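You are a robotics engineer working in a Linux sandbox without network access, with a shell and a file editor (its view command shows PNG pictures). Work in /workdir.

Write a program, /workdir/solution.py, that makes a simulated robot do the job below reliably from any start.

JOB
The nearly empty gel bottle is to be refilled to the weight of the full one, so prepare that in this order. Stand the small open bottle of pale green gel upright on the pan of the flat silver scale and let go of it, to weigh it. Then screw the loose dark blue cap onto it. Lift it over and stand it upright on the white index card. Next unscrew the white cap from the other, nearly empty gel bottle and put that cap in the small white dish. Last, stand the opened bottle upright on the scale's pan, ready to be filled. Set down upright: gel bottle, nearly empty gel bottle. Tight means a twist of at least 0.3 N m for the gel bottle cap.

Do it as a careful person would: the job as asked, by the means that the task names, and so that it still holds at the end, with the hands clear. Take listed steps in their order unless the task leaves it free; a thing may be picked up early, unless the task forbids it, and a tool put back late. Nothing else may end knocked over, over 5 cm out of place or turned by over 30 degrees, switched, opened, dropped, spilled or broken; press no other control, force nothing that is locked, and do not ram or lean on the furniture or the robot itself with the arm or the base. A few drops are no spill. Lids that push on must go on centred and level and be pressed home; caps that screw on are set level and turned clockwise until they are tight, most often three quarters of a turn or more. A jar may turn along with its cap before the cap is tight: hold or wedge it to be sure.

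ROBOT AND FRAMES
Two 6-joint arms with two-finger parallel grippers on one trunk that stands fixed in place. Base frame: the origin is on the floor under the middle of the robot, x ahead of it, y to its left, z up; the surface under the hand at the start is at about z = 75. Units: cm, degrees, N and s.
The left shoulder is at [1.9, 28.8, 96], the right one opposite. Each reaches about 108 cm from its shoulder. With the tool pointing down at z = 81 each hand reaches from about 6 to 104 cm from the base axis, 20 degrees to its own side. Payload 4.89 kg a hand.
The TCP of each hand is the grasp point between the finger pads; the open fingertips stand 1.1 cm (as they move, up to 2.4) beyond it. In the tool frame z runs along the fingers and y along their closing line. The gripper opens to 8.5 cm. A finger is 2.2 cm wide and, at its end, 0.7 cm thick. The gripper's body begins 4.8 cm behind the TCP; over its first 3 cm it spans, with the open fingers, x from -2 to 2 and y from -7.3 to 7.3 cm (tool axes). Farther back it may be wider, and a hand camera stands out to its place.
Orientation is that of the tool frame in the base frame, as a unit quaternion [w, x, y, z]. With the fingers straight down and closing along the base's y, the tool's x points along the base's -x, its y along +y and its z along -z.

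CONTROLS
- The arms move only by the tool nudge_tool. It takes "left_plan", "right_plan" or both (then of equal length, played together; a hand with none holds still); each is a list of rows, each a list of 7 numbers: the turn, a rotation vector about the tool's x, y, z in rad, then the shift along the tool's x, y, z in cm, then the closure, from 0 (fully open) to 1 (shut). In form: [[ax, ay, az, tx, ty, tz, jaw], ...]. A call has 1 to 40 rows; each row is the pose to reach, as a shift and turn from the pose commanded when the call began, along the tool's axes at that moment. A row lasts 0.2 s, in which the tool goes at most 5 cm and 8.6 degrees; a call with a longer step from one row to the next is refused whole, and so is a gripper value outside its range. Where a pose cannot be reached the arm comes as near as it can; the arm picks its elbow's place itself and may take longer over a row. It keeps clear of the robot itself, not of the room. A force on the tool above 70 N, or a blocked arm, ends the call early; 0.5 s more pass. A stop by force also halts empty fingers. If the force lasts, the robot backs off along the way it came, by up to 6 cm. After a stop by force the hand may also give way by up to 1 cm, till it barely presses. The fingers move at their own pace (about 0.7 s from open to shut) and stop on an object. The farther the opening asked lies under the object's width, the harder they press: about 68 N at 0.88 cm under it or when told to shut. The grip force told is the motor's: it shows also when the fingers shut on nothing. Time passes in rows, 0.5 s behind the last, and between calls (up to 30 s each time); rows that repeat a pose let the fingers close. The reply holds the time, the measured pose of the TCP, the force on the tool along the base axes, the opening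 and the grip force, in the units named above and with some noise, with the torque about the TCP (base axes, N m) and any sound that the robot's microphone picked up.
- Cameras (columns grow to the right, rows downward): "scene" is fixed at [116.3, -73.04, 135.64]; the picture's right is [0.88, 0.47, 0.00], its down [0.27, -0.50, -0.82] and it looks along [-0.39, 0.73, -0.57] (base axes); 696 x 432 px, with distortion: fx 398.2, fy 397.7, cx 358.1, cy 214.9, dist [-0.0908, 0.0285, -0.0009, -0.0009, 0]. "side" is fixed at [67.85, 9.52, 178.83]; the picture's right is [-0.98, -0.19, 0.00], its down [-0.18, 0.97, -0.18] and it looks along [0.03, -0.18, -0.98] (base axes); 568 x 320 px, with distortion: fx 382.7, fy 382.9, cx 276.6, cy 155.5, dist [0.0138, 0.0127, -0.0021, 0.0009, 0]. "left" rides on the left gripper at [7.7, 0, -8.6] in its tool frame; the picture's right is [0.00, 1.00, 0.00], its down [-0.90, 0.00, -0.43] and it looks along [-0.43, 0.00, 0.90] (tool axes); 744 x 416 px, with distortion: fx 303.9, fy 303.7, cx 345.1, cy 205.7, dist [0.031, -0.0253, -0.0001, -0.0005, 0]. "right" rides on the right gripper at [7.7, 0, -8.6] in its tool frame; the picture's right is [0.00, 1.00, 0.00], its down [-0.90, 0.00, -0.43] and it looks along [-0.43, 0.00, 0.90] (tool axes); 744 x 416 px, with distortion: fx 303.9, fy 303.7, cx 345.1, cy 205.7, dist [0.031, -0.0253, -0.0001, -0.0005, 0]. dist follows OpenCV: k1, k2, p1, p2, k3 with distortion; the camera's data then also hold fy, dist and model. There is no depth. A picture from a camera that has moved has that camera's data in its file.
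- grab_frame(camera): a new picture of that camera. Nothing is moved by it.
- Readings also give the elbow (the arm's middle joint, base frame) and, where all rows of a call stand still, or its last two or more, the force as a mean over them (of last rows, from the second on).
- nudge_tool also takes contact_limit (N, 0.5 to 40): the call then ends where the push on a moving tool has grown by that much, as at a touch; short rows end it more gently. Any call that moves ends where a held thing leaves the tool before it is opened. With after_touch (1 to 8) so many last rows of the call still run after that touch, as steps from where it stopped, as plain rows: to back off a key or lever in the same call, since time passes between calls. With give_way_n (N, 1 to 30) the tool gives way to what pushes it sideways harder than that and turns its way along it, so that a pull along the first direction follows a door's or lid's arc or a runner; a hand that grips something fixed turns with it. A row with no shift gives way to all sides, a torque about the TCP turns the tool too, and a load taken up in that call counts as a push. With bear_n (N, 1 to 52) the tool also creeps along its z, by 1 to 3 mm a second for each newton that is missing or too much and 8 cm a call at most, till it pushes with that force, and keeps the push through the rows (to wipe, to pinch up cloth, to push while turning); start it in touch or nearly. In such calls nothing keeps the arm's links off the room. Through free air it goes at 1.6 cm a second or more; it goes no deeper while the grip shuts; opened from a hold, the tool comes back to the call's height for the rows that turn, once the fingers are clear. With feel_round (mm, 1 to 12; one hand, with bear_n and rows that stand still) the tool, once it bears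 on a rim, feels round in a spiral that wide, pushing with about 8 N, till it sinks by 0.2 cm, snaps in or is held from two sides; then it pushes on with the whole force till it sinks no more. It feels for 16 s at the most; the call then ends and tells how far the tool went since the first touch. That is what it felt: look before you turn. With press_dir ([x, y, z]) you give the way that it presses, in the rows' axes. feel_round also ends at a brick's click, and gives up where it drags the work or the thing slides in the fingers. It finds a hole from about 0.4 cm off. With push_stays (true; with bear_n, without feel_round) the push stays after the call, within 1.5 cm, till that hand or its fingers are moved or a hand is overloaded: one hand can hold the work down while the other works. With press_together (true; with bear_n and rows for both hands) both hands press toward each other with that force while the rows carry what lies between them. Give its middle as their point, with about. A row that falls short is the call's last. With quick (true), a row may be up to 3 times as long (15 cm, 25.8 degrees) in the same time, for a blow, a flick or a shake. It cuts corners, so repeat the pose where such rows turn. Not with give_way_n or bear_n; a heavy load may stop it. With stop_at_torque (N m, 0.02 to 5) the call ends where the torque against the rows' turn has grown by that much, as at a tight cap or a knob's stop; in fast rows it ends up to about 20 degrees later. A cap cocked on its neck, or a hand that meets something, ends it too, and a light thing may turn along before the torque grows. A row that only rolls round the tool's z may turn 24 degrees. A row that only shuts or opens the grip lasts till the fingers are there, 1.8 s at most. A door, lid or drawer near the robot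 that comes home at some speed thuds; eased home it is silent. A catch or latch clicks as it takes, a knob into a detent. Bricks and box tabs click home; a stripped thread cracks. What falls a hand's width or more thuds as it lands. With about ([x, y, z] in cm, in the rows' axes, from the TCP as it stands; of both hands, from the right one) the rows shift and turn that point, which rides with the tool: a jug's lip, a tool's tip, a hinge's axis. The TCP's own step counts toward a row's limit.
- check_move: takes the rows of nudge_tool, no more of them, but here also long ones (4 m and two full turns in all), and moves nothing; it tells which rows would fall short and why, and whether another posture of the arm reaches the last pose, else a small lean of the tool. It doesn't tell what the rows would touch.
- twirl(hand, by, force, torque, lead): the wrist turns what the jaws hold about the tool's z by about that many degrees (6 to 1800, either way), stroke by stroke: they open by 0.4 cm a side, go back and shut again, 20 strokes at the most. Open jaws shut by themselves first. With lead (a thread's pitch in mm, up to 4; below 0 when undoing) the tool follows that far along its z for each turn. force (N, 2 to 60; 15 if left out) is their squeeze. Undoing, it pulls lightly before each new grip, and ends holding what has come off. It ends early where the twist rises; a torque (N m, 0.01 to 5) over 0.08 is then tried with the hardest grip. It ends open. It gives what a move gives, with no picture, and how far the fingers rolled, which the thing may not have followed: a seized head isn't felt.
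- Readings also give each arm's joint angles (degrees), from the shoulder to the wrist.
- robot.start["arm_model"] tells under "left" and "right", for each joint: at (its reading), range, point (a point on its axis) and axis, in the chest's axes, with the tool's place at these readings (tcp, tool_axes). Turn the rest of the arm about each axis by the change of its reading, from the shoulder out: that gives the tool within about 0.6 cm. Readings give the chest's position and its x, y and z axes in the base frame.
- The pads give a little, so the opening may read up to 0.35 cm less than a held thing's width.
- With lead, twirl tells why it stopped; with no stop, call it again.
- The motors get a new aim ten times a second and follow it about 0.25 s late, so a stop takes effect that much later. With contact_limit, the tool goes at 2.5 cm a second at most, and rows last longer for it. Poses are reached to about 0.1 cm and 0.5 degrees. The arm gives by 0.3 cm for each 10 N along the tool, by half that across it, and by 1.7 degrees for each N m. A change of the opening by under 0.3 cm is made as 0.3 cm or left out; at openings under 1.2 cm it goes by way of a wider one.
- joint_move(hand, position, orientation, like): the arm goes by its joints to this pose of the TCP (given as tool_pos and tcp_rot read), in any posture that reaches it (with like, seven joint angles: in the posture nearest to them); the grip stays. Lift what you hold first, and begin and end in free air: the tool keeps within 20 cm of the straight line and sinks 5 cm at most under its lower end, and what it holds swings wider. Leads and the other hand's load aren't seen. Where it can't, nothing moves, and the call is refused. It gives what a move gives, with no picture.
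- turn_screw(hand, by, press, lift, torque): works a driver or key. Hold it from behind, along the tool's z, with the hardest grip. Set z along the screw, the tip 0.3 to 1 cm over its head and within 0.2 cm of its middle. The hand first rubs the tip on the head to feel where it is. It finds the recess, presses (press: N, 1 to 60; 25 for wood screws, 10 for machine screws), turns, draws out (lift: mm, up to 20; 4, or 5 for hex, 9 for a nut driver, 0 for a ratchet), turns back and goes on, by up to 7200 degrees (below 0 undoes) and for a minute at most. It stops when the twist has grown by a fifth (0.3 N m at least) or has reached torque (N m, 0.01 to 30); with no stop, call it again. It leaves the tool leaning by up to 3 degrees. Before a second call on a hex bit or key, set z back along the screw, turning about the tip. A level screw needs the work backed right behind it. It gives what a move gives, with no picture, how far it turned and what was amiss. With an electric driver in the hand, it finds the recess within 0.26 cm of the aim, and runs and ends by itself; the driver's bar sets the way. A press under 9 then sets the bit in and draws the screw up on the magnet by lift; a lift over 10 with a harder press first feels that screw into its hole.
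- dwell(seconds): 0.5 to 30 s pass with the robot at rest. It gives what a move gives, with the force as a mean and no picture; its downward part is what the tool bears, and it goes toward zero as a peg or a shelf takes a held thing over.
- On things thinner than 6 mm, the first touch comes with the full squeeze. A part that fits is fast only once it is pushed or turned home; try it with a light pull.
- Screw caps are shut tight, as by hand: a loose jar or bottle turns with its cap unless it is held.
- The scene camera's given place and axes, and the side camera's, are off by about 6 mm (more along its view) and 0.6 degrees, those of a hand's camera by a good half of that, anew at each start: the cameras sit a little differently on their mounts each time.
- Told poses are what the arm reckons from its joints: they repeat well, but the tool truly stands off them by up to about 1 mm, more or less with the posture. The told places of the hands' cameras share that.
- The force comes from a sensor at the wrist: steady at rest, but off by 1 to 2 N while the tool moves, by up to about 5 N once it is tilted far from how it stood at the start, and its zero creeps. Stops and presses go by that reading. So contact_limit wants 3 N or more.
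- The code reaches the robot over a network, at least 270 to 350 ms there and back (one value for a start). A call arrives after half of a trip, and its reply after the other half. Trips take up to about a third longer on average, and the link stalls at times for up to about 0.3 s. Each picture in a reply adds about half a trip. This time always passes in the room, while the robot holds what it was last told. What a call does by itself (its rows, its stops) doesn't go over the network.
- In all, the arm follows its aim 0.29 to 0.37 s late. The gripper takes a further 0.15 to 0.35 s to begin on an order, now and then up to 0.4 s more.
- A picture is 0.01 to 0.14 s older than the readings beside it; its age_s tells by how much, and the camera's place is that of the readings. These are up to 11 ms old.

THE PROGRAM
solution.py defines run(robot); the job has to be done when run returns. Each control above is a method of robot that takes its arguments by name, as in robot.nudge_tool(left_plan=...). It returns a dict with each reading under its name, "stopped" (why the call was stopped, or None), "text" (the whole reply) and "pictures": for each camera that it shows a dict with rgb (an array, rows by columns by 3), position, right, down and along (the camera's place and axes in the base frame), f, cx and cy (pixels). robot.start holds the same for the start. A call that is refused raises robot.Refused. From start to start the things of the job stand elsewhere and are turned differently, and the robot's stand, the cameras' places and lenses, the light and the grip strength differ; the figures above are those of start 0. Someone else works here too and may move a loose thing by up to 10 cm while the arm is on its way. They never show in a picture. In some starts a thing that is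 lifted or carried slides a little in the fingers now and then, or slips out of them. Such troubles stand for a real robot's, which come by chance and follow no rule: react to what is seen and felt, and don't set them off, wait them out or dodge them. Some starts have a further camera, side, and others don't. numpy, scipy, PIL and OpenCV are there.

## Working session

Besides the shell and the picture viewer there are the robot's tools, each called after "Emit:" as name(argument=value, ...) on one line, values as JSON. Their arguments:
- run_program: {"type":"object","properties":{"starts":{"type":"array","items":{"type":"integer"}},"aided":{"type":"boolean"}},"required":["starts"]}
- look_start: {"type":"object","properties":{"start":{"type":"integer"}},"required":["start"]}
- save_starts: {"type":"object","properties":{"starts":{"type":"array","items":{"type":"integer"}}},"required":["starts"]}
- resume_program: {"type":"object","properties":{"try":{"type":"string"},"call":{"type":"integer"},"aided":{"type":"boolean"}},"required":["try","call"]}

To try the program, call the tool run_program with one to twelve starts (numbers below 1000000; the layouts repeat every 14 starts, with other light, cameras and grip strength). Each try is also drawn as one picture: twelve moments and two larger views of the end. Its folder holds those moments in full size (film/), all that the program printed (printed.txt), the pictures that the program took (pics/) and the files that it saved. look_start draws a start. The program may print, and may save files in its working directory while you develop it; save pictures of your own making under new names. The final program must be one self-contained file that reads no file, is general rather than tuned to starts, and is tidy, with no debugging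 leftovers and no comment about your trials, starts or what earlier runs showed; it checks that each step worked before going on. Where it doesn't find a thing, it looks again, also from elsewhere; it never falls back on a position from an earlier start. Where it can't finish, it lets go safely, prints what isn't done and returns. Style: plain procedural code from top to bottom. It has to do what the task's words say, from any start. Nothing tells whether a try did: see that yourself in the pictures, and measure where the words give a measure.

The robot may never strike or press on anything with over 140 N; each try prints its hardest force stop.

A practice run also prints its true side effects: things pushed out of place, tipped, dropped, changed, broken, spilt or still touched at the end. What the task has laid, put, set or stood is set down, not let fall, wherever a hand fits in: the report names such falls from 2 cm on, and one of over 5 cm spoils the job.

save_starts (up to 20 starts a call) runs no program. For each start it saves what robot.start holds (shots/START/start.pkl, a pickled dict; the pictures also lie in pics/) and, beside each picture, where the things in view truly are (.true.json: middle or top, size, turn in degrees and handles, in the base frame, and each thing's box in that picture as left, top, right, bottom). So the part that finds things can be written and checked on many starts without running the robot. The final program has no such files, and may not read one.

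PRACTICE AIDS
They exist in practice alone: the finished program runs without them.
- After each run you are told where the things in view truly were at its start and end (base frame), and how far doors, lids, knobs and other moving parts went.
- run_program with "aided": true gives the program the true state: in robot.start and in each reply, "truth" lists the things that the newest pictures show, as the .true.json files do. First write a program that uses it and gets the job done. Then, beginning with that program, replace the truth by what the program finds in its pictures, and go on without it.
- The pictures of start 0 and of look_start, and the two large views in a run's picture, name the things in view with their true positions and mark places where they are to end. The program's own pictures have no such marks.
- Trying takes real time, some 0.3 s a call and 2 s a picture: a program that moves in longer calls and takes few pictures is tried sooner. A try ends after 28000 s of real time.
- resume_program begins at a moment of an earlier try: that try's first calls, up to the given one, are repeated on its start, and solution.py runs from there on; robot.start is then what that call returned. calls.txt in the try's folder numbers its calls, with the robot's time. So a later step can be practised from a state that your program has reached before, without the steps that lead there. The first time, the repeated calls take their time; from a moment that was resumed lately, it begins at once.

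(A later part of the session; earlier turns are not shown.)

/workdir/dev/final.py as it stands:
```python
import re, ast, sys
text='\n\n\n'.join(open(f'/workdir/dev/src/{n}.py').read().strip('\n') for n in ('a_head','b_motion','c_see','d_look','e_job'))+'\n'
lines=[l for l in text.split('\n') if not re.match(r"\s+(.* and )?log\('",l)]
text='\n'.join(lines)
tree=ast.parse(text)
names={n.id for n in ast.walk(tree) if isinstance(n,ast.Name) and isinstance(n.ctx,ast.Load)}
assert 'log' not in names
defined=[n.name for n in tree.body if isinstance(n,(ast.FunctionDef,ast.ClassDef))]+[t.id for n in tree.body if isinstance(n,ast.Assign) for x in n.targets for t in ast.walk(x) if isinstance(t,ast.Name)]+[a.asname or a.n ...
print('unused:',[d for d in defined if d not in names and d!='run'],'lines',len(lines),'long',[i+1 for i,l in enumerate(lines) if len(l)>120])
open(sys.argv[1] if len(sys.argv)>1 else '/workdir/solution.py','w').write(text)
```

```bash
cd /workdir && wc -l solution.py && cp solution.py /tmp/sol_before.py && python3 dev/final.py /tmp/sol_check.py && cmp solution.py /tmp/sol_check.py && echo same; sed -n 1,330p solution.py
```

```text
1283 solution.py
unused: [] lines 1284 long []
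same
"""Prepare the refill of a gel bottle: weigh and cap the full one, open and weigh the empty one.

Units are cm, degrees and N. A hand's pose is [x, y, z, heading, lean]: the fingers close along a
level line at right angles to the heading, and lean from straight down toward the heading.
"""
import cv2
import numpy as np
from scipy.spatial import Delaunay, cKDTree
from scipy.spatial.transform import Rotation

TABLE = 75.0
FULL, EMPTY = "full bottle", "nearly empty bottle"
BLUE, WHITE = "blue cap", "white cap"
SCALE, CARD, DISH = BEARERS = "scale", "card", "dish"

# Half length, half width and height of each thing; a bottle's height counts a cap.
SIZE = {FULL: (1.9, 1.25, 10.3), EMPTY: (1.9, 1.25, 10.3), BLUE: (1.15, 1.15, 2.7), WHITE: (1.15, 1.15, 2.7),
        SCALE: (11.0, 8.5, 1.8), CARD: (6.35, 3.8, 0.15), DISH: (4.0, 4.0, 2.7)}
SHOULDER = 6.9                            # where a bottle starts to narrow
CAP_SEATED, CAP_TIGHT = 8.0, 7.6          # the cap's foot above the bottle's foot
PAN_SHIFT = 1.8                           # from the scale's middle, away from its display
PAN_BACK = 6.0                            # from the scale's middle to its display
DISH_FLOOR = 0.4
MOVED = 1.5                               # a thing seen this far from its noted place has been moved
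WOOD = np.array([0.0, 0.27, 0.43], np.float32)    # the table's lightness, redness and yellowness; grey has neither
SURE = {FULL: 0.4, EMPTY: 0.4, BLUE: 0.42, WHITE: 0.6, SCALE: 0.38, CARD: 0.55, DISH: 0.45}    # least score of a find
SURE_LYING = {FULL: 0.72, EMPTY: 0.72, BLUE: 0.55, WHITE: 0.55}

# The arms and hands.
SIDE = {"left": 1, "right": -1}
UPPER_ARM, FOREARM, WRIST_OFFSET, WRIST, HAND = 42.5, 39.2, 13.4, 10.0, 24.2
FULL_OPENING, FINGER_TIP, FINGER_HALF = 8.5, 2.3, 1.1
CAMERA = np.array([7.7, 0.0, -8.6])       # in the tool frame
PARK = {"left": np.array([50.0, 42.0, 108.0, 0.0, 0.0]), "right": np.array([50.0, -45.0, 108.0, 0.0, 0.0])}
EASY_REACH = np.array([58.0, -5.0])
HOVER = TABLE + 14.5
LIFT = 1.5                                # a load is carried this low, so that a slip does no harm
TIP_ON_CAP, TIP_LOW, TIP_ON_BOTTLE = 0.6, 2.6, 4.3    # how high above a thing's foot the fingers end
HOLD_LEAN, HOLD_HEIGHT = -78.0, 4.7       # the left hand steadies a bottle from the side, camera on top

link = {}        # the robot, where its shoulders are, and the table's free area and clutter
now = {}         # the newest readings
closure = {}     # what each gripper was last told
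held = {}        # hand -> name of the thing that it carries, and that thing's foot in the tool frame
things = {}      # name -> [x, y, yaw, z of its foot] for what stands somewhere
lying = set()    # things that lie on their side; their place is under their middle, their yaw points to their top
upset = set()    # things that may have fallen over
cap_on = {}      # bottle -> the cap that is on it
steadied = []    # the bottle that the left hand holds from the side, if any
well_known = set()   # things that were measured from close by, or put there


class Setback(Exception):
    """A step did not work out; it may be tried again."""


def is_bottle(name):
    return name in (FULL, EMPTY)


def size_of(name):
    length, width, height = SIZE[name]
    return (height / 2, length, 2 * width) if name in lying else (length, width, height)


# ---------------------------------------------------------------- geometry of the arms

def unit(heading):
    return np.array([np.cos(np.radians(heading)), np.sin(np.radians(heading))])


def heading_of(vector):
    return float(np.degrees(np.arctan2(vector[1], vector[0])))


def wrap(angle, period=360.0):
    return (angle + period / 2) % period - period / 2


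def grid_of(*axes):
    return np.stack(np.meshgrid(*axes), -1).reshape(-1, len(axes)).astype(float)


def axes_of(poses):
    """The tool's axes, as columns, for one pose or many."""
    angles = np.stack([poses[..., 3], -poses[..., 4]], -1)
    return Rotation.from_euler("ZY", angles, degrees=True).as_matrix() * [-1, 1, -1]


def measured(hand):
    w, x, y, z = now[hand + "_tcp_rot"]
    return np.array(now[hand + "_tool_pos"], float), Rotation.from_quat([x, y, z, w]).as_matrix()


def pose_of(hand):
    place, axes = measured(hand)
    heading = heading_of([axes[1, 1], -axes[0, 1]])
    return np.r_[place, heading, np.degrees(np.arctan2(axes[:2, 2] @ unit(heading), -axes[2, 2]))]


def raised(pose, z):
    return np.r_[pose[:2], z, pose[3:]]


def arm_layout(hand, poses, flipped):
    """For each pose: the arm's stretch (1 is straight), the wrist's roll, and points on wrist and forearm."""
    axes = axes_of(poses)
    shoulder = link[hand]
    centre = poses[:, :3] - HAND * axes[:, :, 2] - shoulder
    radius = np.maximum(np.hypot(centre[:, 0], centre[:, 1]), WRIST_OFFSET + 1)
    plane = np.arctan2(centre[:, 1], centre[:, 0]) + SIDE[hand] * np.arcsin(WRIST_OFFSET / radius)
    normal = np.stack([-np.sin(plane), np.cos(plane), 0 * plane], 1)
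    bend = np.cross(axes[:, :, 2], normal) * (-1 if flipped else 1)
    bend /= np.linalg.norm(bend, axis=1, keepdims=True) + 1e-9
    roll = np.degrees(np.arctan2((bend * axes[:, :, 1]).sum(1), -(bend * axes[:, :, 0]).sum(1)))
    joint = centre - WRIST * bend
    wrist = joint + SIDE[hand] * WRIST_OFFSET * normal
    span = np.linalg.norm(wrist, axis=1, keepdims=True)
    along = np.minimum((span ** 2 + UPPER_ARM ** 2 - FOREARM ** 2) / (2 * span), UPPER_ARM)
    elbow = wrist / span * along + np.cross(wrist / span, normal) * np.sqrt(UPPER_ARM ** 2 - along ** 2)
    points = [joint, (joint + wrist) / 2] + [wrist + k * (elbow - wrist) for k in (0, 0.2, 0.4)]
    return span[:, 0] / (UPPER_ARM + FOREARM), roll, np.stack(points, 1) + shoulder


def is_flipped(hand):
    return now[hand + "_joint angles"][5] < 0


def in_reach(hand, poses, flipped=False, stretch_limit=0.992):
    stretch, roll, _ = arm_layout(hand, poses, flipped)
    return (stretch < stretch_limit) & (stretch > 0.35) & (np.abs(roll) < 165)


def balls_of(hand, poses, opening, flipped):
    """Balls that enclose the hand, its load and the forearm: their centres for each pose, and their radii."""
    half = opening / 2
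    balls = [(8.2, 0, -9.7, 2.1), (-3.2, 0, -9.6, 2.2), (0, 0, -7.0, 2.6), (0, 0, -11, 3.9), (0, 0, -16, 3.9),
             (0, 0, -20.5, 4.1), (0, 0, -24.5, 5.0)]
    for side in (1, -1):
        balls += [(0, side * (half + 0.1), 1.3, 1.0), (0, side * (half + 0.5), -0.7, 1.3),
                  (0, side * (half + 1.6), -3.2, 1.6), (0, side * (half / 2 + 3.6), -6.3, 1.9)]
    balls = np.array(balls)
    axes = axes_of(poses)
    centres = [poses[:, None, :3] + np.einsum("nij,kj->nki", axes, balls[:, :3]), arm_layout(hand, poses, flipped)[2]]
    radii = [balls[:, 3], np.full(5, 4.8)]
    if hand in held:
        name, foot = held[hand]
        radius, _, height = size_of(name)
        heights = np.arange(min(radius, height / 2), height - 1, 1.5)
        centres.append((poses[:, :3] + axes @ foot)[:, None] + heights[:, None] * [0, 0, 1])
        radii.append(np.full(len(heights), radius))
    return np.concatenate(centres, 1), np.concatenate(radii)


def distance_to(name, points, margin=0.0):
    """How far points are from the box round a thing, widened by a margin."""
    x, y, yaw, foot = things[name]
    offset = points[..., :2] - [x, y]
    length, width, height = size_of(name)
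    along, across = np.abs(offset @ unit(yaw)) - length, np.abs(offset @ unit(yaw + 90)) - width
    aside = np.hypot(np.maximum(along, 0), np.maximum(across, 0))
    if length == width:
        aside = np.linalg.norm(offset, axis=-1) - length
    return np.hypot(np.maximum(aside - margin, 0), np.maximum(points[..., 2] - foot - height, 0))


def gaps_of(hand, poses, opening, ignore=(), flipped=False, other_arm=True, margin=0.0):
    """For each pose, the gaps between the arm and each thing on the table, and the other arm."""
    centres, radii = balls_of(hand, poses, opening, flipped)
    gaps = [np.full(len(poses), 10.0)]
    gaps += [(distance_to(name, centres, margin) - radii).min(1) for name in things if name not in (CARD, *ignore)]
    if other_arm:
        other = "left" if hand == "right" else "right"
        others, other_radii = balls_of(other, pose_of(other)[None], now[other + "_gripper_width"], is_flipped(other))
        apart = np.linalg.norm(centres[:, :, None] - others[0], axis=-1) - radii[:, None] - other_radii
        gaps.append(apart.min((1, 2)) - margin)
    return np.stack(gaps, 1)


# ---------------------------------------------------------------- moving

def command(control, **arguments):
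    robot = link["robot"]
    try:
        reply = getattr(robot, control)(**arguments)
    except robot.Refused as refusal:
        raise Setback(f"{control} was refused: {refusal}")
    now.update(reply)
    return reply


def play(hand, poses, **options):
    """One call through the given poses. Returns whether it ran to its end."""
    place, axes = measured(hand)
    turns = Rotation.from_matrix(axes.T @ axes_of(poses)).as_rotvec()
    rows = np.c_[turns, (poses[:, :3] - place) @ axes, np.full(len(poses), closure[hand])]
    reply = command("nudge_tool", **{hand + "_plan": rows.tolist()}, **options)
    check_load(hand)
    return not reply["stopped"]


def foot_of_load(hand):
    place, axes = measured(hand)
    return place + axes @ held[hand][1]


def check_load(hand):
    """Notices a load that has left the fingers. A cap lost over the steadied bottle is first sought on its neck."""
    if hand in held and (now[hand + "_grasp_force"] < 5 or now[hand + "_gripper_width"] < 1.85):
        foot = foot_of_load(hand)
        name = held.pop(hand)[0]
        upset.add(name)
        if steadied and np.linalg.norm(foot[:2] - things[steadied[0]][:2]) < 5:
            cap_on[steadied[0]] = name
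        else:
            things[name] = np.r_[foot[:2], pose_of(hand)[3], TABLE]
        raise Setback(f"the {name} slipped out of the fingers")


def follow(hand, corners):
    """Straight moves through free air from corner to corner, each starting and ending softly."""
    calls = [[]]
    for start, end in zip(corners, corners[1:]):
        change = end - start
        rows = max(np.linalg.norm(change[:3]) / (1.8 if hand in held else 2.9), np.hypot(*change[3:]) / 5.3)
        legs = int(np.ceil(rows / 27 - 1e-3))
        for leg in range(legs):
            time = np.linspace(0, 1, int(np.ceil(rows / legs)) + 2)[1:, None]
            poses = list(start + change * (leg + time ** 2 * (3 - 2 * time)) / legs)
            if calls[-1] and (len(calls[-1]) + len(poses) > 38 or abs(poses[-1][3] - calls[-1][0][3]) > 150):
                calls.append([])
            calls[-1] += poses + poses[-1:]
    for poses in calls:
        if poses and not play(hand, np.array(poses)):
            raise Setback(f"the {hand} hand was stopped on its way: {now['stopped']}")
    if np.linalg.norm(pose_of(hand)[:3] - corners[-1][:3]) > 0.8:
        raise Setback(f"the {hand} hand did not get to where it was sent")


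def glide(hand, goal):
    start = pose_of(hand)
    follow(hand, [start, np.r_[goal[:3], start[3] + wrap(goal[3] - start[3]), goal[4]]])


def creep(hand, goal, limit=4.0, step=0.45):
    """A slow straight move that ends at a touch. Returns whether it touched."""
    start = pose_of(hand)
    change = goal - start
    change[3] = wrap(change[3])
    rows = int(np.clip(np.ceil(np.linalg.norm(change[:3]) / step), 1, 39))
    share = np.r_[np.arange(1, rows + 1) / rows, 1]
    return not play(hand, start + change * share[:, None], contact_limit=limit)


def settle(hand, goal):
    """Takes out what is left between the tool and a goal that it has all but reached."""
    for _ in range(2):
        if np.linalg.norm(pose_of(hand)[:2] - goal[:2]) > 0.04:
            play(hand, np.array([goal, goal]))


def routes(start, goal, climb_cost):
    """Ways from one pose to another that rise, cross and sink, the best first."""
    shortest = wrap(goal[3] - start[3])
    across = np.r_[unit(heading_of(goal[:2] - start[:2]) + 90), 0, 0, 0]
    ways = []
    for turn in (shortest, shortest - np.copysign(360, shortest)):
        end = np.r_[goal[:3], start[3] + turn, goal[4]]
        for height in np.r_[min(start[2], goal[2]), np.arange(max(start[2], goal[2]), TABLE + 42, 1.5)]:
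            first, last = raised(start, max(start[2], height)), raised(end, max(end[2], height))
            for detour in (0, 5, -5, 10, -10, 16, -16, 22, -22):
                via = [(first + last) / 2 + detour * across] * bool(detour)
                cost = climb_cost * (first[2] + last[2]) + 0.3 * abs(detour) + abs(turn) / 180
                ways.append((cost, np.array([start, first, *via, last, end])))
    return [corners for _, corners in sorted(ways, key=lambda way: way[0])]


def clear_along(hand, path, opening, ends):
    """For each pose of a path, whether there is room enough; less will do near its given ends if it is tight there."""
    gaps = gaps_of(hand, path, opening, flipped=is_flipped(hand), margin=1.5)
    if hand in held:
        feet = path[:, :3] + axes_of(path) @ held[hand][1]
        aside = np.minimum(distance_to(CARD, feet * [1, 1, 0]), link["clutter"].query(feet[:, :2])[0])
        gaps = np.c_[gaps, np.maximum(aside - size_of(held[hand][0])[0] - 1, feet[:, 2] - TABLE - LIFT)]
    away = np.linalg.norm(path[:, None, :2] - path[ends, :2], axis=-1)
    return (gaps > np.minimum((gaps[ends] + 0.15 * away[..., None]).min(1), 1.2) - 0.25).all(1)


def climb_late(hand, corners, opening):
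    """The same way, but staying low on its first leg for as long as there is room."""
    start, height = corners[0], corners[2, 2]
    low = np.linspace(start, raised(corners[2], start[2]), 40)
    last = low[np.argmin(np.r_[clear_along(hand, low, opening, [0]), False]) - 1]
    return [start, last, raised(last, height), *corners[2:]] if height > start[2] + 0.5 else corners


def travel(hand, goal, opening=None):
    """Goes to a pose past all that is in the way; empty fingers may open meanwhile.

    A load stays as low as may be. A bottle may have slid down in the fingers, so it is not lowered here.
    """
    widest = max(now[hand + "_gripper_width"], opening or 0)
    for corners in routes(pose_of(hand), goal, 1.0 if hand in held else 0.4):
        if hand in held and is_bottle(held[hand][0]):
            corners[:, 2] = np.maximum.accumulate(corners[:, 2])
        path = np.concatenate([np.linspace(a, b, 20) for a, b in zip(corners, corners[1:])])
        stretch, roll, _ = arm_layout(hand, path, is_flipped(hand))
        roll = np.abs(np.unwrap(roll, period=360))
        if stretch.max() > max(0.998, stretch[0]) or roll.max() > max(170, roll[0] + 1):
            continue
        if clear_along(hand, path, widest, [0, -1]).all():
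            if opening is not None:
                closure[hand] = 1 - opening / FULL_OPENING
            return follow(hand, climb_late(hand, corners, widest) if hand in held else corners)
    raise Setback(f"there is no clear way for the {hand} hand")


def set_jaws(hand, opening):
    """Drives the fingers toward an opening. Returns the width at which they stopped."""
    closure[hand] = 1 - opening / FULL_OPENING
    command("nudge_tool", **{hand + "_plan": [[0, 0, 0, 0, 0, 0, closure[hand]]] * 2})
    return now[hand + "_gripper_width"]


def rise(hand):
    pose = pose_of(hand)
    if pose[2] < HOVER - 0.5:
        glide(hand, raised(pose, HOVER))
```

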